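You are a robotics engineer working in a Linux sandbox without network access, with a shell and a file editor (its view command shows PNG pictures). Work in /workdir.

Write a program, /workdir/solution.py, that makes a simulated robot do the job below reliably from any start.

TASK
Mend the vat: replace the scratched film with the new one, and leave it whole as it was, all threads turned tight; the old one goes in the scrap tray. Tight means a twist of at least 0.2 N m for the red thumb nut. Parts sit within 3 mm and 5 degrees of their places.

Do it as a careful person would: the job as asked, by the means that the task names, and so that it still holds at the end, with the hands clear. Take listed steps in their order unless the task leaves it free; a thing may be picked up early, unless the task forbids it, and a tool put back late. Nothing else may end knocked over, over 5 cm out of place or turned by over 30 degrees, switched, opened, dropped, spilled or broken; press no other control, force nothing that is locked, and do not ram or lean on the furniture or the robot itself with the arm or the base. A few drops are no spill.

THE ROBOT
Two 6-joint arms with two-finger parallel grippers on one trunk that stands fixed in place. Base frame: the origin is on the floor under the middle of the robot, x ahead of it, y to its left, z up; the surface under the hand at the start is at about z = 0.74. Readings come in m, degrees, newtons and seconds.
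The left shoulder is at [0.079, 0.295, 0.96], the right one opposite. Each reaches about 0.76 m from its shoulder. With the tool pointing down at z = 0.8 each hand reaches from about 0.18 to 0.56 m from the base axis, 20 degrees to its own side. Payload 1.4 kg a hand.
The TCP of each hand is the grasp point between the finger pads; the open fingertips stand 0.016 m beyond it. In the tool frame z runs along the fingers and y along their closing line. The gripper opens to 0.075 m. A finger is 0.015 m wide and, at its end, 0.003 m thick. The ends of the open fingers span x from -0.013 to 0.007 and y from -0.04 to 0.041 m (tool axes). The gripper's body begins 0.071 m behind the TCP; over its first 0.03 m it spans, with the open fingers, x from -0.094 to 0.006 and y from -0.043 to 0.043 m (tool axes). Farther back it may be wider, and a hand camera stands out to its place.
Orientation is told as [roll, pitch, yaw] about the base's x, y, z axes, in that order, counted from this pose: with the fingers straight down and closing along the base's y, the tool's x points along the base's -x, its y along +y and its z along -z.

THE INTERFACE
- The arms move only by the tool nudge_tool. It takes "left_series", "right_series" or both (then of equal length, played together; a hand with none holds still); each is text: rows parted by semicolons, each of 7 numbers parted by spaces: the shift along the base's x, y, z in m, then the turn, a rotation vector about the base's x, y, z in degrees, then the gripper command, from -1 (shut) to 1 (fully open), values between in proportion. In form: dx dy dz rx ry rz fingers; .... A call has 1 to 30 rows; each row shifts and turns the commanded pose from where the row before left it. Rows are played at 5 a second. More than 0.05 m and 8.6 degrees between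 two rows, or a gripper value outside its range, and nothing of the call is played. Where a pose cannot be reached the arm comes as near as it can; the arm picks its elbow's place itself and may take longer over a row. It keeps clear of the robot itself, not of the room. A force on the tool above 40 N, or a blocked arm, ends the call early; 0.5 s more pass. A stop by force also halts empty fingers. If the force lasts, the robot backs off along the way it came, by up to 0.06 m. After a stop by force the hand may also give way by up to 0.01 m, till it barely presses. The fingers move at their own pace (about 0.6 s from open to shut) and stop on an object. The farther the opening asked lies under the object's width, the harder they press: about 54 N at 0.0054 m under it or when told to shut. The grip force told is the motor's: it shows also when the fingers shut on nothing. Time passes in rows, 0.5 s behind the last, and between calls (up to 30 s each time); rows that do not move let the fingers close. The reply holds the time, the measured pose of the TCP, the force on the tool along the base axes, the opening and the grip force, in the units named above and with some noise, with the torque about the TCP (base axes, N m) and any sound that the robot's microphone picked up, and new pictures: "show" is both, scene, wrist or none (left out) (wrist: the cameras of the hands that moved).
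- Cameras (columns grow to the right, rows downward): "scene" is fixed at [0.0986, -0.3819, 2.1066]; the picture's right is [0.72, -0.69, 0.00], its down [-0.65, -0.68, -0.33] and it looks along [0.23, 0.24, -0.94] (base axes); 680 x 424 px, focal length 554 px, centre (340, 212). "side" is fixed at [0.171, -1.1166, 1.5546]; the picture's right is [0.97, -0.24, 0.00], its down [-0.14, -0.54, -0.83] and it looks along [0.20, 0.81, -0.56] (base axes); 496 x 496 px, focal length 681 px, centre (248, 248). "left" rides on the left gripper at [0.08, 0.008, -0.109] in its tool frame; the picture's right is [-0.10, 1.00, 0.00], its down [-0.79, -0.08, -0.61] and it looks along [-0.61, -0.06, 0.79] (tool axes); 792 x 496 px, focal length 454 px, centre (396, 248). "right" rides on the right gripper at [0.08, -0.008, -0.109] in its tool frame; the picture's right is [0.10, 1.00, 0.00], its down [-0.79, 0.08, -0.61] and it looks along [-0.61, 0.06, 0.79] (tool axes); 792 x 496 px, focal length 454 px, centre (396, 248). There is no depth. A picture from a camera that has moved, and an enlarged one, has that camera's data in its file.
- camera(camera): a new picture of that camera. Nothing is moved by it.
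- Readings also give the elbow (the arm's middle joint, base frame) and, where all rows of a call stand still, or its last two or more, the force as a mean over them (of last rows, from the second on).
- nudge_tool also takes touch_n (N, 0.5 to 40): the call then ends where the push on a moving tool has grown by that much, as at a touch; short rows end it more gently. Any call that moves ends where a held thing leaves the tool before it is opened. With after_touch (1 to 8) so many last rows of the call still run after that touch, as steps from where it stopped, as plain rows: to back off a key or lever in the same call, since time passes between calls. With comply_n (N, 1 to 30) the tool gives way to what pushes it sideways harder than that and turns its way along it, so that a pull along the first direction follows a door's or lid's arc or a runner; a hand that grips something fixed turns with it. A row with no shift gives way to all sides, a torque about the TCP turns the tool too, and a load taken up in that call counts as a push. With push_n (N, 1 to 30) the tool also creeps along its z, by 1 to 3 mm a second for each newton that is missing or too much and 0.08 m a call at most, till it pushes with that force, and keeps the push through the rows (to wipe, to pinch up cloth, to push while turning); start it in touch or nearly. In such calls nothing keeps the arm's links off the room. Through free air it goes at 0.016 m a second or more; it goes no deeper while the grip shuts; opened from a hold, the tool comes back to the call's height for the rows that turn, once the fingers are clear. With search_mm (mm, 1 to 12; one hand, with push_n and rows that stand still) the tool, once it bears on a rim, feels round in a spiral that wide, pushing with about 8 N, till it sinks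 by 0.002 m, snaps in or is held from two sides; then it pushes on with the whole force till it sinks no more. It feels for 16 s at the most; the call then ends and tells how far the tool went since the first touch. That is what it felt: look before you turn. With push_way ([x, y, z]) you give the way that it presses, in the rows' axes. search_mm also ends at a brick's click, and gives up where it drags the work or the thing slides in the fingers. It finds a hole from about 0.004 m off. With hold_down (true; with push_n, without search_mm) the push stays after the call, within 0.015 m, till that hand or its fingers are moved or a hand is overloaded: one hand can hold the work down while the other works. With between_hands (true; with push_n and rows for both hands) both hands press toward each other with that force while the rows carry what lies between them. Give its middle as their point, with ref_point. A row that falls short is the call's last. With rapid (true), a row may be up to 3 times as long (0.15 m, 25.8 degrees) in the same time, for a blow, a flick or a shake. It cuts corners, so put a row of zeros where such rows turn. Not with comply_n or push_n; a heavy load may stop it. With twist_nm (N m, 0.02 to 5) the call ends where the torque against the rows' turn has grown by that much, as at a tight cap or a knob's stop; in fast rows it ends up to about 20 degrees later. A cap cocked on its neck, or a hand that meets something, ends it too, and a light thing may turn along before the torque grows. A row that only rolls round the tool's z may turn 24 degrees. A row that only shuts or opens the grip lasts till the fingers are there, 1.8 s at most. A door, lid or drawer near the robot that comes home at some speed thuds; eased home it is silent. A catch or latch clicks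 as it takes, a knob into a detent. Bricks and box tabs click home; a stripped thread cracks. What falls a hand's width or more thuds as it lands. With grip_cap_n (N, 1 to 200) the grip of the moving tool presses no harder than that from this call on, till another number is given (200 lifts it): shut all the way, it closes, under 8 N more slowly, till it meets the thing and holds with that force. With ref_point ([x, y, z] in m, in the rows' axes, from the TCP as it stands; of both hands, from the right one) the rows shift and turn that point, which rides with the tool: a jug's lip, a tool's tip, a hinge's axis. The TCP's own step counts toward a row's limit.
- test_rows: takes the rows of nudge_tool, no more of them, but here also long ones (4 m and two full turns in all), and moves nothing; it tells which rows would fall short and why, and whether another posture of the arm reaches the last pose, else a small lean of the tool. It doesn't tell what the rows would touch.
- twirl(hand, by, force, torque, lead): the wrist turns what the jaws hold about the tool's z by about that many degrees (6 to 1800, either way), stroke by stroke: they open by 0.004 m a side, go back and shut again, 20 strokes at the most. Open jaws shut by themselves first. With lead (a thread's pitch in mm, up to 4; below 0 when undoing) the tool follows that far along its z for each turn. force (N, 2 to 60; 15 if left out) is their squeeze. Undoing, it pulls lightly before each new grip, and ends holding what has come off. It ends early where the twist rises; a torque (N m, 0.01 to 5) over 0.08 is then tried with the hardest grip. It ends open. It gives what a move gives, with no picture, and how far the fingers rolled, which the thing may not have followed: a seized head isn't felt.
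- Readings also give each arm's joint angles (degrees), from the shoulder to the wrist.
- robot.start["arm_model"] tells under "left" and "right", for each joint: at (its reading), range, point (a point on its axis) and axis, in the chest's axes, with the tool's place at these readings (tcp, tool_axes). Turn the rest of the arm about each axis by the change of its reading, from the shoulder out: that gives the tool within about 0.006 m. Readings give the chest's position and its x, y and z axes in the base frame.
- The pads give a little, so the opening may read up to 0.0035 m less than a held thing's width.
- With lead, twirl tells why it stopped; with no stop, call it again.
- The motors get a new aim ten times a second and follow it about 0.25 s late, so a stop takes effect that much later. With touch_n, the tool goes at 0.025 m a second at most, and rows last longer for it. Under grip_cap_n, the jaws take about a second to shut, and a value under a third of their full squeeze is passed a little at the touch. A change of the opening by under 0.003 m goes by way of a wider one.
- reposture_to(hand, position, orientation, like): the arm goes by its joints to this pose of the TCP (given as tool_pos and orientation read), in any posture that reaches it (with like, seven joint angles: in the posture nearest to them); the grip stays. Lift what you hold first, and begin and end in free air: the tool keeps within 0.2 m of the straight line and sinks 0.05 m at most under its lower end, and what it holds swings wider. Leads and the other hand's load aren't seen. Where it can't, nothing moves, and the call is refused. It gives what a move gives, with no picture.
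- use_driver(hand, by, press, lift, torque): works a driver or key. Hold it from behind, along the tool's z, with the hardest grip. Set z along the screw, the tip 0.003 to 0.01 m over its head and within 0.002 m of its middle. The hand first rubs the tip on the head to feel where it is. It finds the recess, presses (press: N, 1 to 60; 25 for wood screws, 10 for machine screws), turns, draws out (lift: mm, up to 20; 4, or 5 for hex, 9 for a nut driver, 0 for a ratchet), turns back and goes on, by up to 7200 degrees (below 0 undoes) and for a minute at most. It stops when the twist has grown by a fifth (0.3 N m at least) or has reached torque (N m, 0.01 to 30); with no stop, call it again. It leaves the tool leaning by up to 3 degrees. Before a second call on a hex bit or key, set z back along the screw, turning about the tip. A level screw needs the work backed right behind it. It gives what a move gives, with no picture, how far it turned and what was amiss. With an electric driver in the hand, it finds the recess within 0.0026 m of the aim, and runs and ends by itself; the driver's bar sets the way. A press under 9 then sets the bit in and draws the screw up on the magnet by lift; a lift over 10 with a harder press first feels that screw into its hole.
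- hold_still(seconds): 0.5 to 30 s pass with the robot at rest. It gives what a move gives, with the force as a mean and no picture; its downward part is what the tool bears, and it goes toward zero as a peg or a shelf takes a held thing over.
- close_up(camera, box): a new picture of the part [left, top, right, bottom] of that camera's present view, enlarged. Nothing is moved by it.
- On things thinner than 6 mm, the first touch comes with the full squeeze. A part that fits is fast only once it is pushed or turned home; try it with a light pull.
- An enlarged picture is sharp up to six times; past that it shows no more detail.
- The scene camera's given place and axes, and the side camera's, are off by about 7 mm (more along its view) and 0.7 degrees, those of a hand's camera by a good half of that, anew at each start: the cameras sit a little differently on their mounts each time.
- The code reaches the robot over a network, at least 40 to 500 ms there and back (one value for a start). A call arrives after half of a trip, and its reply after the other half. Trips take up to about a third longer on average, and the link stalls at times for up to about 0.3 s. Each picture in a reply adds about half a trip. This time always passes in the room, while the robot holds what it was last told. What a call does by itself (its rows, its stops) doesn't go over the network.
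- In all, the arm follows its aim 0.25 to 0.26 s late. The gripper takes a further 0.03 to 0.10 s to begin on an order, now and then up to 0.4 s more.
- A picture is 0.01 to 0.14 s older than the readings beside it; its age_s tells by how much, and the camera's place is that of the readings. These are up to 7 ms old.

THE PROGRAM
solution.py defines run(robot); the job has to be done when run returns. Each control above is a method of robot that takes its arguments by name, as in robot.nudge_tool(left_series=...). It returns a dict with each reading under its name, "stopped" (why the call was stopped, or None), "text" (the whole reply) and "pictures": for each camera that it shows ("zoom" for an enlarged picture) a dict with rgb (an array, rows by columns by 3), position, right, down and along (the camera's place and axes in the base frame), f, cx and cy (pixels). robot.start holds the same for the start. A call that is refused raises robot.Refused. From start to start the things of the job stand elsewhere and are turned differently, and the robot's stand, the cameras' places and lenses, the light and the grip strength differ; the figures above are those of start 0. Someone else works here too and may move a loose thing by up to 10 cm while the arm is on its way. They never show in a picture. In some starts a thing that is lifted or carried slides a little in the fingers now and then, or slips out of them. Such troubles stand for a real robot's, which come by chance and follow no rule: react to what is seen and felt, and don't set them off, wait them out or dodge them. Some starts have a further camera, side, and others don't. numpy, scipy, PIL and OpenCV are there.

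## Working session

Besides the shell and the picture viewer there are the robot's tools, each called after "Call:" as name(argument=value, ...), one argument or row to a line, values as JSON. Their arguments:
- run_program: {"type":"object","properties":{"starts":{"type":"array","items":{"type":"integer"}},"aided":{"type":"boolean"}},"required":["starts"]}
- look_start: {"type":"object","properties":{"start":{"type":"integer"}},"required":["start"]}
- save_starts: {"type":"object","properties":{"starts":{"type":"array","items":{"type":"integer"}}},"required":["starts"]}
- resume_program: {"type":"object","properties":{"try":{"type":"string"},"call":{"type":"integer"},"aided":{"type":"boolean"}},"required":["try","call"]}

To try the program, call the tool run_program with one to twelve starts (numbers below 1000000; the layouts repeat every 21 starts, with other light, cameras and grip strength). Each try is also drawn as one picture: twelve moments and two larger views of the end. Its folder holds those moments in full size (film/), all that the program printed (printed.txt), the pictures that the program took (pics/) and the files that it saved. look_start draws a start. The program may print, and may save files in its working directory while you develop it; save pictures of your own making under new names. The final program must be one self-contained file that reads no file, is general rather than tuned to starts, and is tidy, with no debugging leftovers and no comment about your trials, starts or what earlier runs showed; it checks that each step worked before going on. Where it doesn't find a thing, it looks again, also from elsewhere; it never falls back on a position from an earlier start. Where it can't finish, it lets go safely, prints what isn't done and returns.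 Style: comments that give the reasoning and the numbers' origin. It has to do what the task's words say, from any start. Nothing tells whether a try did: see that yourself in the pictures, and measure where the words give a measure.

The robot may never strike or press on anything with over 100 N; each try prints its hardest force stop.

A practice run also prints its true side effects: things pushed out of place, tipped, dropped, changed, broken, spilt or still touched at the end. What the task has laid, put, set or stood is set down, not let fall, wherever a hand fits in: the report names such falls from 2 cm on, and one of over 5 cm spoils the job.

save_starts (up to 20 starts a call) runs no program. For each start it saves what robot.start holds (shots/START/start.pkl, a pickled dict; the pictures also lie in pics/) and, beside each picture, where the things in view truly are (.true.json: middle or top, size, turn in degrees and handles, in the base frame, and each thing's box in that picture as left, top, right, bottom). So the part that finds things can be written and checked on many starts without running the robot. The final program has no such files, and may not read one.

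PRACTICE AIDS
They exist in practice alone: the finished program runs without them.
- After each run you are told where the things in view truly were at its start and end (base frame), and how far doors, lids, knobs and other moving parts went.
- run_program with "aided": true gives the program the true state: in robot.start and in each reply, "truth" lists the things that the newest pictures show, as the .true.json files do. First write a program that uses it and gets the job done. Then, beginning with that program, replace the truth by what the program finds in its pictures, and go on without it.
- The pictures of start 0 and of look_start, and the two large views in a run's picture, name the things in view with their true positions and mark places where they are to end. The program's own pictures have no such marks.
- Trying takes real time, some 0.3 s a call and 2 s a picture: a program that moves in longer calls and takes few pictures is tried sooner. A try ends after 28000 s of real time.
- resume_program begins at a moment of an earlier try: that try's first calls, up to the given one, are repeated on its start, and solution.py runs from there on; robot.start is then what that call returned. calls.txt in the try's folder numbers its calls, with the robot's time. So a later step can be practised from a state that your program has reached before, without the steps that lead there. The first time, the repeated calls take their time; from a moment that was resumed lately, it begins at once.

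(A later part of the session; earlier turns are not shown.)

```bash
cd /workdir && cat src/a_geom.py src/b_shapes.py
```

```text
import contextlib
import functools
import itertools

import cv2
import numpy as np
from scipy.spatial.transform import Rotation

# ----------------------------------------------------------------------------
# Poses are 4 x 4 matrices; lengths are metres, named angles degrees.
# ----------------------------------------------------------------------------

MM = 0.001
DEG = np.pi / 180
norm = np.linalg.norm


def pose(axes=None, at=(0, 0, 0)):
    matrix = np.eye(4)
    if axes is not None:
        matrix[:3, :3] = axes
    matrix[:3, 3] = at
    return matrix


def shift(x=0.0, y=0.0, z=0.0):
    return pose(at=(x, y, z))


def turn(x=0.0, y=0.0, z=0.0):
    return stepped(np.array([0, 0, 0, x, y, z]) * DEG)


def stepped(step):
    """The pose made by a shift and a rotation vector (six numbers)."""
    return pose(cv2.Rodrigues(np.asarray(step[3:], float))[0], step[:3])


def rotation_vector(axes):
    return cv2.Rodrigues(np.ascontiguousarray(axes[:3, :3]))[0].ravel()


def as_step(matrix):
    return np.r_[matrix[:3, 3], rotation_vector(matrix)]


def inverse(matrix):
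    return pose(matrix[:3, :3].T, -matrix[:3, :3].T @ matrix[:3, 3])


def difference(goal, start):
    """Shift and rotation vector from one pose to another, in base axes."""
    return np.r_[goal[:3, 3] - start[:3, 3], rotation_vector(goal[:3, :3] @ start[:3, :3].T)]


def advanced(start, step):
    """The counterpart of difference()."""
    return pose(stepped(step)[:3, :3] @ start[:3, :3], start[:3, 3] + step[:3])


def apply(matrix, points):
    return np.asarray(points, float) @ matrix[:3, :3].T + matrix[:3, 3]


def from_axes(x_axis, y_axis, z_axis, at):
    return pose(Rotation.from_matrix(np.c_[x_axis, y_axis, z_axis]).as_matrix(), at)


def yaw_of(matrix):
    return np.arctan2(matrix[1, 0], matrix[0, 0]) / DEG


def tilt_of(matrix):
    return np.arccos(np.clip(matrix[2, 2], -1, 1)) / DEG


def lying(x, y, yaw=0.0, z=None):
    """A level pose, on the table unless a height is given."""
    return shift(x, y, TABLE if z is None else z) @ turn(z=yaw)


def levelled(matrix, z=None):
    return lying(matrix[0, 3], matrix[1, 3], yaw_of(matrix), z)


def slid(matrix, goal):
    """A pose moved level to where another one is, keeping its own height and tilt."""
    return advanced(matrix, difference(goal, matrix) * (1, 1, 0, 0, 0, 1))


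def raised(matrix, z):
    """A pose moved straight up to a height, unless it is higher already."""
    return shift(z=max(0.0, z - matrix[2, 3])) @ matrix


def apart(first, second):
    """The level distance between two poses."""
    return norm(first[:2, 3] - second[:2, 3])


def line(start, goal, stride, swing=7.0):
    """Poses from one to another, at most a stride and a swing (degrees) apart."""
    step = difference(goal, start)
    count = int(np.ceil(max(norm(step[:3]) / stride, norm(step[3:]) / (swing * DEG), 1e-6)))
    return [advanced(start, step * (number + 1) / count) for number in range(count)]


def lines(start, goals, stride, swing=7.0):
    return [place for ends in zip([start, *goals], goals) for place in line(*ends, stride, swing)]


def wrapped(angle, period=360.0):
    return (angle + period / 2) % period - period / 2


def ramp(value, low, high):
    return np.clip((value - low) / (high - low), 0, 1)


# ----------------------------------------------------------------------------
# Shapes. Sizes are measured in enlarged pictures. A part's origin is the middle
# of its underside, its x runs through both holes.
# ----------------------------------------------------------------------------

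TABLE = 0.74
HALF_LENGTH, HALF_WIDTH, BAR = 84.8 * MM, 59.8 * MM, 11.6 * MM
TAB_END, TAB_HALF = 117.8 * MM, 13.7 * MM
STUD_X, STUD_RADIUS, STUD_TOP, HOLE_RADIUS = 102 * MM, 3 * MM, 67 * MM, 4 * MM
PLATE, WALL, WALL_TAB, WALL_BAR, BEVEL = 10 * MM, 28 * MM, 8 * MM, 9.7 * MM, 2 * MM
NUT_RADIUS, NUT_HEIGHT, NUT_COLLAR = 13.25 * MM, 15 * MM, 4 * MM
TRAY_HALF, TRAY_HEIGHT, TRAY_FLOOR = (140 * MM, 85 * MM), 25 * MM, 4 * MM
TIP = 15 * MM  # the fingertips stand this far beyond the TCP

# How a surface looks. The sides of steel mirror the table, so they count as PLAIN
# like the wood; nothing is concluded from edges that border on UNSURE.
PLAIN, DARK, BLUE, RED, STEEL, UNSURE = range(6)


def rectangle(half_x, half_y):
    return np.array([(half_x, half_y), (-half_x, half_y), (-half_x, -half_y), (half_x, -half_y)])


def circle(radius, x=0.0, corners=20):
    angle = np.arange(corners) * 2 * np.pi / corners
    return np.c_[x + radius * np.cos(angle), radius * np.sin(angle)]


def at_height(outline, *heights):
    return np.vstack([np.c_[outline, np.full(len(outline), z)] for z in heights])


def box_corners(low, high):
    return np.array(list(itertools.product(*zip(low, high))))


class Shape:
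    """What is needed to draw a thing and to find its edges in a picture."""

    def __init__(self, height, width=0.0):
        self.height = height
        self.width = width             # where the fingers take it
        self.solids = []               # (corners of a convex piece, look), in drawing order
        self.faces = []                # (corners, look, 1 or -1): these show from above or from below only
        self.boxes = []                # (low, high): where the thing hides its own edges
        self.rounds = []               # (x, radius, bottom, top) of upright cylinders
        self.edges = np.zeros((0, 6))  # points along the edges, with their directions

    def add_line(self, corners, closed=False, spacing=2.5 * MM):
        corners = np.asarray(corners, float)
        ends = np.roll(corners, -1, 0) if closed else corners[1:]
        for start, end in zip(corners, ends):
            self.edges = np.vstack([self.edges, edge_points(start, end, spacing)])

    def add_cylinder(self, x, radius, bottom, top, look, corners=20):
        self.solids.append((at_height(circle(radius, x), bottom, top), look))
        self.rounds.append((x, radius, bottom, top))
        self.add_line(at_height(circle(radius, x, corners), top), closed=True)

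    @property
    def half(self):
        return self.edges[:, :2].max(0)

    def seen_pieces(self, eye):
        return self.solids + [(corners, look) for corners, look, up in self.faces if up * (eye[2] - corners[0, 2]) > 0]

    def seen_edges(self, eye):
        """The edge points that the thing itself leaves in sight of an eye."""
        points = [self.edges]
        for x, radius, bottom, top in self.rounds:
            bearing = np.arctan2(eye[1], eye[0] - x)
            spread = np.arccos(min(1.0, radius / np.hypot(eye[0] - x, eye[1])))
            for angle in (bearing - spread, bearing + spread):
                side = [(x + radius * np.cos(angle), radius * np.sin(angle))]
                points.append(edge_points(*at_height(side, bottom, top), 1.5 * MM))
        points = np.vstack(points)
        if not self.boxes:
            return points
        low, high = np.array(self.boxes).transpose(1, 0, 2)
        ray = (eye - points[:, :3] + 1e-9)[:, None]
        first = (low + 0.2 * MM - points[:, None, :3]) / ray
        second = (high - 0.2 * MM - points[:, None, :3]) / ray
        enters, leaves = np.minimum(first, second).max(2), np.maximum(first, second).min(2)
        return points[~(leaves > np.maximum(enters, 0)).any(1)]


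def edge_points(start, end, spacing):
    length = norm(end - start)
    count = max(1, int(length / spacing))
    share = (np.arange(count)[:, None] + 0.5) / count
    return np.c_[start + share * (end - start), np.tile((end - start) / length, (count, 1))]


def frame_shape(height, tab, bar, side, top, bevel=0.0, sheet=False):
    """A rectangular frame with a holed tab at either end."""
    shape = Shape(height, bar)
    a, b = HALF_LENGTH, HALF_WIDTH
    quarter = np.array([(TAB_END, TAB_HALF), (a, TAB_HALF), (a, b)])
    half = np.vstack([quarter, quarter[::-1] * (-1, 1)])
    shape.add_line(at_height(np.vstack([half, -half]), height), closed=True)
    shape.add_line(at_height(rectangle(a, b), 0), closed=True)
    for widened, z in sorted({(0.0, 0.0), (0.0, height - bevel), (bevel, height)}):
        shape.add_line(at_height(rectangle(a - bar + widened, b - bar + widened), z), closed=True)
    if sheet:
        shape.solids.append((at_height(rectangle(a, b), 0), PLAIN))
    tops = []
    for sign in (1, -1):
        mirror = np.array([sign, sign, 1])
        ear = np.array([(a, TAB_HALF), (TAB_END, TAB_HALF), (TAB_END, -TAB_HALF), (a, -TAB_HALF)])
        shape.add_line(at_height(ear * sign, height - tab))
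        for corner, bottom in (((a, b), 0), ((a, -b), 0), (ear[1], height - tab), (ear[2], height - tab)):
            shape.add_line(at_height([corner], bottom, height) * mirror)
        for low, high, inset in (((-a, b - bar, 0), (a, b, height), (0, bevel, 0)),
                                 ((a - bar, -b, 0), (a, b, height), (bevel, 0, 0)),
                                 ((a - MM, -TAB_HALF, height - tab), (TAB_END, TAB_HALF, height), (0, 0, 0))):
            narrow = box_corners(np.add(low, inset), high) * mirror
            wide = box_corners(low, np.subtract(high, (0, 0, sum(inset)))) * mirror
            shape.solids.append((np.vstack([narrow, wide]), side))
            shape.boxes += [(corners.min(0), corners.max(0)) for corners in (narrow, wide)]
            tops.append((narrow[1::2], top))
        hole = at_height(circle(HOLE_RADIUS, sign * STUD_X), height)
        tops.append((hole, side))
        shape.add_line(hole, closed=True)
    shape.solids += tops
    return shape


def nut_shape():
    """A head on a narrow collar. The dark bore tells which way up it is."""
    shape = Shape(NUT_HEIGHT, 2 * NUT_RADIUS)
    for radius, bottom, top in ((NUT_RADIUS / 2, 0, NUT_COLLAR), (NUT_RADIUS, NUT_COLLAR, NUT_HEIGHT)):
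        corners = int(radius / (0.11 * MM))
        shape.add_cylinder(0, radius, bottom, top, RED, corners)
        shape.add_line(at_height(circle(radius, 0, corners), bottom), closed=True)
        shape.boxes.append(((-0.7 * radius, -0.7 * radius, bottom), (0.7 * radius, 0.7 * radius, top)))
    for z, up in ((0, -1), (NUT_HEIGHT, 1)):
        bore = at_height(circle(STUD_RADIUS, 0, 40), z)
        shape.faces.append((bore, DARK, up))
        shape.add_line(bore, closed=True)
    return shape


@functools.cache
def studs_shape(covered):
    """What stands out of the two studs above a stack of this height."""
    shape = Shape(STUD_TOP)
    for sign in (1, -1):
        shape.add_cylinder(sign * STUD_X, STUD_RADIUS, covered, STUD_TOP, UNSURE)
    return shape


def tray_shape():
    shape = Shape(TRAY_HEIGHT)
    rim = at_height(rectangle(*TRAY_HALF), TRAY_HEIGHT)
    foot = at_height(rectangle(*np.subtract(TRAY_HALF, 3 * MM)), 2 * MM)
    shape.solids.append((np.vstack([rim, foot]), RED))
    shape.add_line(rim, closed=True)
    return shape


# A finger's cross sections in the tool frame, from the tip back, in mm:
# z, x of the edge that faces the camera, x of the sloping edge, inner face, outer face.
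FINGER = np.array([(15, 6.3, -4.5, 0, 2.6), (1, 6.5, -17.1, 0, 5.1), (-12.1, 6.6, -29, 0.8, 7.5),
                   (-49.9, 6.6, -63.3, 3.2, 23.4), (-59, 6.6, -70, 3.2, 23.7)]) * MM


def hand_shape(opening):
    """The fingers and the gripper's body, in the tool frame."""
    shape = Shape(0)
    for sign in (1, -1):
        cuts = np.array([[(x, sign * (opening / 2 + y), z) for x in (front, back) for y in (inner, outer)]
                         for z, front, back, inner, outer in FINGER])
        shape.solids += [(np.vstack(pair), DARK) for pair in zip(cuts, cuts[1:])]
        shape.add_line(cuts[:-1, 1], spacing=MM)
        shape.add_line(cuts[:-1, 2], spacing=MM)
        shape.add_line(cuts[0, [1, 0, 2]], spacing=0.4 * MM)
    reach = opening / 2 + 0.026
    shape.solids.append((box_corners((-0.094, -reach, -0.1), (0.008, reach, -0.058)), UNSURE))
    shape.solids.append((box_corners((-0.094, -0.046, -0.1), (0.008, 0.046, -0.068)), UNSURE))
    return shape


def hand_touches(points, opening):
    """Whether any of these points (tool frame) lies in the fingers or near the body or camera."""
    x, y, z = points[:, 0], abs(points[:, 1]), points[:, 2]
    front, back, inner, outer = (np.interp(-z, -FINGER[:, 0], FINGER[:, column]) for column in (1, 2, 3, 4))
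    gap = 2 * MM
    fingers = ((-0.06 < z) & (z < TIP) & (back - gap < x) & (x < front + gap)
               & (inner - gap < y - opening / 2) & (y - opening / 2 < outer + gap))
    body = (z < -0.053) & (-0.1 < x) & (x < 0.012) & (y < 0.05)
    camera = (z < -0.088) & (0 < x) & (x < 0.108) & (y < 0.038)
    return bool((fingers | body | camera).any())


SHAPES = {
    "base": frame_shape(PLATE, PLATE, BAR, DARK, DARK),
    "old film": frame_shape(PLATE, PLATE, BAR, PLAIN, STEEL, sheet=True),  # worn milky
    "new film": frame_shape(PLATE, PLATE, BAR, PLAIN, STEEL),
    "ring": frame_shape(PLATE, PLATE, BAR, BLUE, BLUE),
    "wall": frame_shape(WALL, WALL_TAB, WALL_BAR, DARK, DARK, BEVEL),
    "left nut": nut_shape(),
    "right nut": nut_shape(),
    "tray": tray_shape(),
}
NUTS = ("left nut", "right nut")
WEIGHTS = {"base": 2.1, "old film": 1.3, "new film": 1.3, "ring": 0.9, "wall": 2.15, **dict.fromkeys(NUTS, 0.1)}  # N

# Where each part sits on the base, whose x points to the robot's right.
SEATS = {
    "base": shift(),
    "old film": shift(z=PLATE),
    "new film": shift(z=PLATE),
    "ring": shift(z=2 * PLATE),
    "wall": shift(z=3 * PLATE),
    "left nut": shift(-STUD_X, 0, 3 * PLATE + WALL),
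    "right nut": shift(STUD_X, 0, 3 * PLATE + WALL),
}
```

```bash
cd /workdir && cat src/c_vision.py src/d_arm.py
```

```text
# ----------------------------------------------------------------------------
# Vision. A scene is a list of (shape, pose) from the bottom up, which is the order
# in which things cover each other for a camera above them.
# ----------------------------------------------------------------------------

class Camera:
    """A pinhole camera whose pose has the picture's right, down and view as its axes."""

    def __init__(self, place, focal, centre, size):
        self.place, self.focal, self.centre, self.size = place, focal, np.asarray(centre, float), size

    def pixels(self, points):
        local = apply(inverse(self.place), points)
        return local[..., :2] / np.maximum(local[..., 2:], MM) * self.focal + self.centre

    def on_level(self, pixels, z):
        """Where the rays through these pixels meet the level z."""
        flat = (np.asarray(pixels, float) - self.centre) / self.focal
        rays = np.concatenate([flat, np.ones_like(flat[..., :1])], -1) @ self.place[:3, :3].T
        return self.place[:3, 3] + rays * (z - self.place[2, 3]) / rays[..., 2:]

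    def draw(self, scene, scale=1):
        """A picture of the scene in which a pixel holds 8 * (number in the scene) + look."""
        canvas = np.zeros((self.size[1] * scale, self.size[0] * scale), np.uint8)
        to_camera, near = inverse(self.place), 10 * MM
        for number, (shape, place) in enumerate(scene, 1):
            for corners, look in shape.seen_pieces(apply(inverse(place), self.place[:3, 3])):
                local = apply(to_camera @ place, corners)
                front, behind = local[local[:, 2] > near], local[local[:, 2] <= near]
                if not len(front):
                    continue
                cuts = [a + (b - a) * (near - a[2]) / (b[2] - a[2]) for a in front for b in behind]
                local = np.vstack([front, *cuts])
                outline = (local[:, :2] / local[:, 2:] * self.focal + self.centre + 0.5) * scale - 0.5
                hull = cv2.convexHull(np.round(outline * 8).astype(np.int32))
                cv2.fillConvexPoly(canvas, hull, 8 * number + look, shift=3)
        return canvas

    def from_above(self, middle, half, grain):
        """The camera turned to look straight down on a square round a point."""
        eye = self.place[:3, 3]
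        side = int(2 * half / grain) | 1
        centre = side // 2 + np.array([eye[0] - middle[0], middle[1] - eye[1]]) / grain
        return Camera(pose(np.diag([1.0, -1.0, -1.0]), eye), (eye[2] - middle[2]) / grain, centre, (side, side))


class Picture(Camera):
    """A picture, with how much each pixel resembles each look."""

    WOOD = np.array([5.07, 4.91, 4.58], np.float32)  # log(colour + 8) of the table in neutral light

    def __init__(self, data):
        height, width = data["rgb"].shape[:2]
        place = from_axes(data["right"], data["down"], data["along"], data["position"])
        super().__init__(place, float(data["f"]), (data["cx"] - 0.5, data["cy"] - 0.5), (width, height))
        self.colour = cv2.GaussianBlur(np.asarray(data["rgb"], np.float32), (0, 0), 0.7)
        logs = np.log(self.colour + 8)
        # The table serves as a grey card against the camera's brightness and colour cast.
        sparse = logs[::4, ::4].reshape(-1, 3)
        red, green, blue = sparse.T
        wood = (blue - red < -0.33) & (abs(red - green - 0.2) < 0.14) & (green > 4.35)
        if wood.mean() > 0.03:
            logs += self.WOOD - np.median(sparse[wood], 0)
        red, green, blue = np.moveaxis(logs, 2, 0)
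        is_blue = ramp(blue - red, 0.1, 0.5)
        is_red = ramp(red - green, 0.35, 0.7)
        is_dark = ramp(self.WOOD[0] - red, 0.1, 0.9) * (1 - is_blue)
        is_steel = (ramp(blue - red, -0.42, -0.15) * ramp(blue - self.WOOD[2], -0.4, 0)
                    + ramp(blue - self.WOOD[2], -0.1, 0.7)) / 2 * (1 - is_blue)
        self.looks = np.dstack([is_dark, is_blue, is_red, is_steel])
        self.wood = ((abs(blue - red + 0.55) < 0.22) & (abs(red - green - 0.18) < 0.11)
                     & (red > self.WOOD[0] - 0.55))

    def covers(self, pixels, border=2):
        return ((pixels >= border) & (pixels <= np.subtract(self.size, 1 + border))).all(-1)


def sample(image, pixels, how=cv2.INTER_LINEAR):
    grid = pixels.astype(np.float32).reshape(len(pixels), -1, 2)
    values = cv2.remap(image, grid, None, how, borderMode=cv2.BORDER_REPLICATE)
    return values.reshape(pixels.shape[:-1] + image.shape[2:])


class Fit:
    """A pose found in a picture. Support is the share of the expected edges that are
    there; spread is the covariance of a step in the thing's own axes."""

    def __init__(self, place, support=0.0, count=0, spread=None):
        self.place, self.support, self.count = place, support, count
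        self.spread = np.eye(6) if spread is None else spread

    @property
    def merit(self):
        return self.support * self.count / (self.count + 30)


def moved(scene, group, place):
    """The scene with a group of its things moved as one, the first of them to a pose."""
    motion = place @ inverse(scene[group[0]][1])
    return [(shape, motion @ old if index in group else old) for index, (shape, old) in enumerate(scene)]


def expected_edges(picture, scene, group):
    """Edge points of the group that should show: places, pixels, normals, looks on both sides."""
    labels = picture.draw(scene, 2)
    found = []
    for index in group:
        shape, place = scene[index]
        edges = shape.seen_edges(apply(inverse(place), picture.place[:3, 3]))
        points = apply(place, edges[:, :3])
        pixels = picture.pixels(points)
        along = picture.pixels(apply(place, edges[:, :3] + 0.1 * MM * edges[:, 3:])) - pixels
        normals = along[:, ::-1] * (-1, 1) / (norm(along, axis=1, keepdims=True) + 1e-9)
        beside = pixels[:, None] + np.array([-2.2, -1.0, 1.0, 2.2])[:, None] * normals[:, None]
        owners, looks = np.divmod(sample(labels, beside * 2 + 0.5, cv2.INTER_NEAREST), 8)
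        # A border belongs to the upper of the two things that meet there.
        usable = ((owners[:, 1:3].max(1) == index + 1) & (looks != UNSURE).all(1) & picture.covers(pixels, 4)
                  & (looks[:, 0] == looks[:, 1]) & (looks[:, 2] == looks[:, 3]) & looks.any(1))
        found.append((points[usable], pixels[usable], normals[usable], looks[usable, 1:3]))
    above = labels // 8 > max(group) + 1
    return [np.concatenate(column) for column in zip(*found)] + [above.astype(np.uint8)]


def edge_candidates(picture, pixels, normals, looks, covered, reach):
    """Along each normal: the offsets of colour steps, and how well each suits the two looks."""
    offsets = np.arange(-reach - 2, reach + 2.1, 0.5)
    across = pixels[:, None] + offsets[:, None] * normals[:, None]
    band = across[:, :, None] + np.array([-1.5, 0, 1.5])[:, None] * (normals[:, ::-1] * (1, -1))[:, None, None]
    colour = sample(picture.colour, band).mean(2)
    change = colour[:, 2:] - colour[:, :-2]
    slope = norm(change, axis=2)
    before, here, after = slope[:, 2:-4], slope[:, 3:-3], slope[:, 4:-2]
    hidden = sample(covered, across * 2 + 0.5, cv2.INTER_NEAREST) > 0
    peaks = (here > before) & (here >= after) & picture.covers(across[:, 4:-4]) & ~hidden[:, 8:] & ~hidden[:, :-8]
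    exact = offsets[4:-4] + peaks * 0.25 * (before - after) / np.minimum(before - 2 * here + after, -1e-6)
    sharp = ramp(norm(change / (colour[:, 1:-1] + 25), axis=2)[:, 3:-3], 0.025, 0.11)
    wanted = np.eye(5)[looks[:, 1], 1:] - np.eye(5)[looks[:, 0], 1:]
    likeness = (sample(picture.looks, band).mean(2) * wanted[:, None]).sum(2)
    suits = ramp(likeness[:, 8:] - likeness[:, :-8], 0.05, 0.35)
    if reach <= 2:  # close by, any step counts by half at a crease, and at steel, which may mirror any colour
        suits = np.maximum(suits, 0.5 * ((looks[:, 0] == looks[:, 1]) | (looks == STEEL).any(1))[:, None])
    return exact, peaks * sharp * suits


def refine(picture, scene, group, slack, reaches=(12, 7, 4, 2, 2)):
    """Move a group of things till their edges lie on the picture's. Slack is the covariance
    of a step, in the first thing's axes, from where the scene has them."""
    place = prior = scene[group[0]][1]
    stiffness = np.linalg.inv(slack)
    for reach in reaches:
        points, pixels, normals, looks, covered = expected_edges(picture, moved(scene, group, place), group)
        telling = looks[:, 0] != looks[:, 1]
        if telling.sum() < 8:
            return Fit(place)
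        offsets, strength = edge_candidates(picture, pixels, normals, looks, covered, reach)
        own = apply(inverse(place), points)
        rows = np.arange(len(own))
        for width in np.maximum(reach * np.array([0.7, 0.6, 0.5, 0.4]), 0.8):
            in_camera = inverse(picture.place) @ place
            local = apply(in_camera, own)
            gone = ((picture.pixels(apply(place, own)) - pixels) * normals).sum(1)
            weights = strength * np.exp(-0.5 * ((offsets - gone[:, None]) / width) ** 2)
            best = weights.argmax(1)
            misses, weights = offsets[rows, best] - gone, weights[rows, best]
            pull = np.c_[normals, -(normals * local[:, :2]).sum(1) / local[:, 2]] * picture.focal / local[:, 2:]
            pull = pull @ in_camera[:3, :3]
            slopes = np.c_[pull, np.cross(own, pull)]
            weighted = slopes.T * weights / (2 * width) ** 2
            spread = np.linalg.inv(weighted @ slopes + stiffness)
            place = place @ stepped(spread @ (weighted @ misses + stiffness @ as_step(inverse(place) @ prior)))
    return Fit(place, weights[telling].mean(), telling.sum(), spread)


def search(picture, scene, group, distance, turns, keep=3):
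    """Likely poses of a group within some distance and turns of where the scene has it.
    The picture is redrawn as seen from above, where a shift on the table is a plain shift."""
    grain = 2 * MM
    place = scene[group[0]][1]
    things = [scene[index] for index in group]
    corners = np.vstack([apply(at, solid) for shape, at in things for solid, _ in shape.solids])
    middle = np.r_[place[:2, 3], corners[:, 2].mean()]
    size = norm(corners - middle, axis=1).max() + np.ptp(corners[:, 2])
    plan = picture.from_above(middle, size + distance, grain)
    grid = np.dstack(np.meshgrid(*map(np.arange, plan.size)))
    pixels = picture.pixels(plan.on_level(grid, middle[2]))
    covered = cv2.dilate(picture.draw(scene[max(group) + 1:]), np.ones((7, 7)))
    clear = (picture.covers(pixels) & (sample(covered, pixels, cv2.INTER_NEAREST) == 0)).astype(np.float32)
    looks = sample(picture.looks, pixels) * clear[..., None]
    around = cv2.GaussianBlur(looks, (0, 0), 6) / (cv2.GaussianBlur(clear, (0, 0), 6)[..., None] + 1e-3)
    contrast = (looks - around) * clear[..., None]
    stencil = picture.from_above(middle, size, grain)
    found = []
    for angle in turns:
        turned = advanced(place, np.array([0, 0, 0, 0, 0, angle * DEG]))
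        drawn = stencil.draw(moved(things, range(len(things)), turned)) % 8
        scores = cv2.matchTemplate(contrast, np.eye(8, dtype=np.float32)[drawn, 1:5], cv2.TM_CCORR)
        for _ in range(2):
            _, score, _, (column, row) = cv2.minMaxLoc(scores)
            cv2.circle(scores, (column, row), 6, float(scores.min()), -1)
            half = len(scores) // 2
            found.append((score, shift((column - half) * grain, (half - row) * grain) @ turned))
    return [candidate for _, candidate in sorted(found, key=lambda item: -item[0])[:keep]]


def scatter(across, up, tilt, yaw):
    """The usual size of a step, from mm and degrees."""
    return np.array([across * MM, across * MM, up * MM, tilt * DEG, tilt * DEG, yaw * DEG])


def slack_of(*sizes):
    return np.diag(scatter(*sizes) ** 2)


def find(picture, scene, group, slack, distance, turns=(0,), keep=3):
    fits = [refine(picture, moved(scene, group, place), group, slack)
            for place in search(picture, scene, group, distance, turns, keep)]
    return max(fits, key=lambda fit: fit.merit)


# ----------------------------------------------------------------------------
# The arms. The readings come from the motors, and the real hand lies some degrees
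# off them, so each arm has a model of its own errors, fitted to pictures.
# ----------------------------------------------------------------------------

class Trouble(Exception):
    """A step did not work out."""


class Lost(Trouble):
    """A thing is not where it was thought, and may lie any way up."""

    def __init__(self, name):
        super().__init__(f"the {name} is not where it should be")
        self.name = name


DOWN = pose(np.diag([-1.0, 1.0, -1.0]))  # the tool with its fingers straight down
JOINTS = [0, 1, 3, 4, 5, 6]              # the third of the seven told joints never moves
WRIST = shift(-0.0445, 0, -0.166)        # where the last two axes cross, in the tool frame
OPEN = 75 * MM
TRAVEL_HEIGHT = TABLE + 0.115            # the fingertips pass 25 mm over the whole vat

# A moving joint trails its aim by this much, held back by its friction.
FRICTION_LAG = np.array([0.18, 0.45, 0.4, 0.25, 0.25, 0.25]) * DEG
STIFFNESS = np.array([80, 80, 80, 10, 10, 10])  # N m a radian, from how the joints yield to a load

# Plans keep this far from the joints' ends, which leaves room for corrections by sight.
SPARE = np.array([4, 4, 10, 3, 3, 4]) * DEG

# An arm's errors, their usual values and their scatter: six joint offsets, six sags per
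# metre of lever, a step of the arm's foot, and a shift of the fingers on the wrist.
OFFSETS, SAGS, FOOT, FINGERS = slice(0, 6), slice(6, 12), slice(12, 18), slice(18, 21)
USUAL_ERRORS = np.r_[np.zeros(6), np.array([0, -1.1, 1.6, -8.8, -4, 0]) * DEG, np.zeros(9)]
ERROR_SCATTER = np.r_[np.array([0.01, 1, 1.5, 3, 3, 3, 0.01, 0.5, 1, 2, 3, 0.01]) * DEG,
                      scatter(20, 4, 0.5, 1.2), np.array([1, 0.5, 1]) * MM]


def tool_at(point, yaw, lean=0.0):
    """The tool with its fingertips at a point, leaning so that they point along the yaw."""
    return shift(*point) @ turn(z=yaw) @ turn(y=-lean) @ DOWN @ shift(z=-TIP)


class Linkage:
    """The geometry of one arm."""

    def __init__(self, start, side):
        model = start["arm_model"][side]
        chest = from_axes(*start["chest axes"], start["chest position"])
        self.rest = np.array(model["at"])[JOINTS] * DEG
        self.limits = np.array(model["range"])[JOINTS].T * DEG + np.array([[3], [-3]]) * DEG
        self.limits[0, 2] = 25 * DEG  # a straighter elbow makes small moves coarse
        self.points = apply(chest, np.array(model["point"])[JOINTS])
        self.axes = np.array(model["axis"])[JOINTS] @ chest[:3, :3].T
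        self.axes /= norm(self.axes, axis=1, keepdims=True)
        self.tool = chest @ from_axes(*model["tool_axes"], model["tcp"])
        self.foot = self.points[0]
        self.errors, self.measured = USUAL_ERRORS.copy(), False

    def as_read(self, angles):
        """The tool's pose as the robot reckons it, and its change with each joint."""
        turned, moved_by = np.eye(3), np.zeros(3)
        axes, points = np.empty((6, 3)), np.empty((6, 3))
        for joint, (axis, point) in enumerate(zip(self.axes, self.points)):
            axes[joint], points[joint] = turned @ axis, turned @ point + moved_by
            turned = turned @ cv2.Rodrigues(axis * (angles[joint] - self.rest[joint]))[0]
            moved_by = points[joint] - turned @ point
        tool = pose(turned, moved_by) @ self.tool
        return tool, np.vstack([np.cross(axes, tool[:3, 3] - points).T, axes.T])

    def levers(self, angles, point):
        """The lever on each joint of a weight at a point of the tool."""
        tool, rates = self.as_read(angles)
        x, y, _ = tool[:3, :3] @ point
        return rates[2] + rates[3] * y - rates[4] * x

    def actual(self, angles, errors=None):
        """The tool's true pose at these readings, and its change with each joint."""
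        errors = self.errors if errors is None else errors
        levers = self.levers(angles, (-0.0445, 0, -0.13))  # the gripper's middle, on the roll axis
        tool, rates = self.as_read(angles + errors[OFFSETS] + errors[SAGS] * levers)
        return stepped(errors[FOOT]) @ tool @ shift(*errors[FINGERS]), rates

    def fit_errors(self, views, place, slack):
        """Fit the errors to views (joint angles, pose in the tool frame) of a thing that stands
        within some slack of a pose. Gives the mean misfit, in units of a view's usual scatter."""
        count = len(USUAL_ERRORS)

        def misfits(values):
            errors, truly = USUAL_ERRORS + values[:count] * ERROR_SCATTER, place @ stepped(values[count:] * slack)
            misses = [difference(self.actual(angles, errors)[0] @ seen, truly) for angles, seen in views]
            return np.r_[values, (misses / scatter(0.6, 0.25, 0.1, 0.15)).ravel()]

        values = np.zeros(count + 6)
        for _ in range(4):
            here = misfits(values)
            slopes = np.array([misfits(values + step) - here for step in 0.2 * np.eye(len(values))]).T / 0.2
            values -= np.linalg.lstsq(slopes, here, rcond=None)[0]
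        self.errors, self.measured = USUAL_ERRORS + values[:count] * ERROR_SCATTER, True
        return norm(misfits(values)) / np.sqrt(6 * len(views))

    def solve(self, goal, angles, model=None):
        """The joint angles that bring the tool to a pose, or None."""
        scale = np.repeat([1, 0.2], 3)
        for _ in range(25):
            tool, rates = (model or self.actual)(angles)
            miss, rates = difference(goal, tool) * scale, rates * scale[:, None]
            if norm(miss) < 0.02 * MM:
                return angles
            step = np.linalg.solve(rates.T @ rates + 1e-5 * np.eye(6), rates.T @ miss)
            angles = angles + step * min(1, 0.4 / abs(step).max())
            if model is None:
                angles = np.clip(angles, *self.limits)
        return None

    def postures(self, path, angles, spare=0.0):
        """The joint angles along a path, or None where they come within spare of a limit."""
        found = []
        for goal in path:
            angles = self.solve(goal, angles)
            if angles is None or (angles - spare < self.limits[0]).any() or (angles + spare > self.limits[1]).any():
                return None
            found.append(angles)
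        return found

    def reaches(self, *path):
        return self.postures(path, self.rest, SPARE) is not None

    def bearing(self, place):
        return np.arctan2(place[1, 3] - self.foot[1], place[0, 3] - self.foot[0]) / DEG

    def distance(self, place):
        return norm(place[:2, 3] - self.foot[:2])


class Arm(Linkage):
    """One arm, moved by true poses of its tool."""

    def __init__(self, robot, side):
        super().__init__(robot.start, side)
        self.robot, self.side = robot, side
        self.outward = 1 if side == "left" else -1
        self.angles = self.rest
        self.note(robot.start)
        self.grip = OPEN     # the opening asked for
        self.held = None     # the name of the thing that is being carried
        self.load = shift()  # its pose in the tool frame
        self.burden = 0.0    # how much of its weight the arm bears
        self.start_afresh()
        self.mount = self.measure_mount(Picture(robot.start["pictures"][side]))

    def start_afresh(self):
        """Go on from where the arm stands, as the robot does after a stop."""
        self.aim = self.as_read(self.angles)[0]  # the robot's commanded pose, which the rows shift
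        self.wanted = np.clip(self.angles, self.limits[0] + DEG, self.limits[1] - DEG)  # the last row's posture
        self.trim = np.zeros(6)                  # what the joints have shown to need on top of that

    def measure_mount(self, picture):
        """The camera's pose on the hand, from where it sees the open fingers."""
        told = inverse(self.tool) @ picture.place
        fit = refine(picture, [(hand_shape(OPEN), self.tool)], [0], slack_of(6, 6, 0.4, 0.4), (40, 25, 15, 8, 4, 2, 2))
        log('mount', self.side, round(fit.support, 2), as_step(inverse(fit.place) @ self.tool) * U6)
        return inverse(fit.place) @ picture.place if fit.count else told

    def note(self, reply):
        side = self.side
        axes = Rotation.from_euler("xyz", reply[side + "_orientation"], degrees=True).as_matrix()
        told = np.array(reply[side + "_joint angles"])[JOINTS] * DEG
        # The pose is told more finely than the joint angles are.
        finer = self.solve(pose(axes, reply[side + "_tool_pos"]) @ DOWN, told, self.as_read)
        self.angles = told if finer is None else finer
        self.opening = reply[side + "_opening"]
        self.twist = reply[side + "_ft_torque"][2]
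        return reply

    @property
    def place(self):
        return self.actual(self.angles)[0]

    @property
    def goal(self):
        return self.actual(self.wanted)[0]

    def look(self):
        self.note(self.robot.hold_still(seconds=0.5))
        picture = Picture(self.robot.camera(camera=self.side)["pictures"][self.side])
        picture.place = self.place @ self.mount
        return picture

    def rows(self, aims, grips):
        steps = [difference(*pair) for pair in zip(aims, [self.aim, *aims])]
        fingers = [1 if grip >= OPEN else grip / 0.038 - 1 for grip in grips]  # 38 mm to a unit
        return [" ".join(f"{value:.6f}" for value in (*step[:3], *step[3:] / DEG, finger))
                for step, finger in zip(steps, fingers)]

    def send(self, postures, grips=None, **options):
        """Play joint postures, one to a row. Tells whether they ran without a stop on twist."""
        aims, openings = [self.aim], []
        longest = np.array([0.049, 8.5]) * (3 if options.get("rapid") else 1)
        for posture, self.grip in zip(postures, grips or [self.grip] * len(postures)):
            bearing = self.burden * self.levers(posture, self.load[:3, 3]) / STIFFNESS
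            part = line(aims[-1], self.as_read(posture + self.trim + bearing)[0], *longest)
            aims, openings = aims + part, openings + [self.grip] * len(part)
        rows, self.aim = self.rows(aims[1:], openings), aims[-1]
        for first in range(0, len(rows), 30):
            series = {self.side + "_series": ";".join(rows[first:first + 30])}
            reply = self.note(self.robot.nudge_tool(**series, **options))
            why = reply["stopped"] or next((key for key in reply if "out of reach" in key), None)
            if why:
                self.start_afresh()
                if not reply["stopped"]:
                    self.anchor()
                if "torque grew" not in why:
                    raise Trouble(why)
                return False
        return True

    def anchor(self):
        """Give the commanded pose outright, since over many rows it drifts from their sum."""
        orientation = Rotation.from_matrix((self.aim @ DOWN)[:3, :3]).as_euler("xyz", degrees=True)
        with contextlib.suppress(self.robot.Refused):
            self.note(self.robot.reposture_to(
                hand=self.side, position=self.aim[:3, 3].tolist(), orientation=orientation.tolist(),
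                like=np.insert(self.angles / DEG, 2, 0).tolist()))

    def follow(self, path, grips=None, **options):
        """Go along poses, one to a row, each joint led by as much as it will trail."""
        postures = self.postures(path, self.wanted, -1e-6)
        if postures is None:
            raise Trouble(f"the {self.side} arm cannot reach {path[-1][:3, 3].round(3)}")
        motion = np.diff([self.wanted, *postures], axis=0)
        led = list(postures + FRICTION_LAG * np.clip(motion / (0.1 * DEG), -1, 1))
        self.wanted = postures[-1]
        return self.send(led + [led[-1], self.wanted], grips and grips + grips[-1:] * 2, **options)

    def move(self, *goals, stride=0.03):
        self.follow(lines(self.goal, goals, stride))

    def route(self, goal, swing):
        """The way to a pose over everything on the table: up, across by the joints, and down."""
        ends = [raised(place, TRAVEL_HEIGHT) for place in (self.goal, goal)]
        first, last = self.solve(ends[0], self.wanted), self.solve(ends[1], self.rest)
        if first is None or last is None:
            raise Trouble(f"the {self.side} arm has no way to {goal[:3, 3].round(3)}")
        count = int(abs(last - first).max() / (swing * DEG)) + 2
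        return [raised(self.actual(angles)[0], TRAVEL_HEIGHT) for angles in np.linspace(first, last, count)] + [goal]

    def travel(self, goal, opening):
        """Take the empty hand to a pose. Its opening changes only once it is clear of things."""
        up, *onward = self.route(goal, 6)
        rise, rest = line(self.goal, up, 0.02), lines(up, onward, 0.045, 8)
        self.follow(rise + rest, [self.grip] * len(rise) + [opening] * len(rest))

    def withdraw(self):
        """Go aside, out of the scene camera's view of the work and of the other arm's way."""
        aside = tool_at((0.26, 0.5 * self.outward, 0.955), 45 * self.outward)
        if apart(self.goal, aside) > 0.05:
            self.travel(aside, OPEN)
            self.anchor()

    def can_follow(self, path):
        """Whether the arm gets along a path without meeting the robot itself."""
        postures = self.postures(path, self.wanted)
        if postures is None:
            return False
        rows = self.rows([self.as_read(angles)[0] for angles in postures], [self.grip] * len(path))
        reply = self.robot.test_rows(**{self.side + "_series": ";".join(rows)})
        return self.side + " hand would fall short" not in reply

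    def settle(self, goal, within):
        """Move in free air, then lean on the joints till the readings agree with the goal.
        They stick and slip by up to a millimetre, so this takes a few tries."""
        self.move(goal, stride=6 * MM)
        urge = np.zeros(6)
        for attempt in range(10):
            miss = difference(goal, self.place) * (1, 1, 0.6, 0.03, 0.03, 0.1)
            if norm(miss) < within * (1 + attempt / 8) or norm(miss) > 0.008:
                break
            # What goes beyond the friction is the load's pull, and stays for later moves.
            urge = urge + self.wanted - self.angles
            lasting = urge - np.clip(urge, -FRICTION_LAG, FRICTION_LAG)
            self.trim, urge = np.clip(self.trim + lasting, -1.5 * DEG, 1.5 * DEG), urge - lasting
            self.send([self.wanted + urge])
        log('   settle', attempt, difference(self.place, goal) * U6, 'trim', self.trim / DEG)
        if norm(miss) > 3 * MM:
            raise Trouble(f"something is in the way of the {self.side} hand")

    def set_grip(self, opening, **options):
        self.grip = opening
        self.send([self.wanted] * 3, **options)
```

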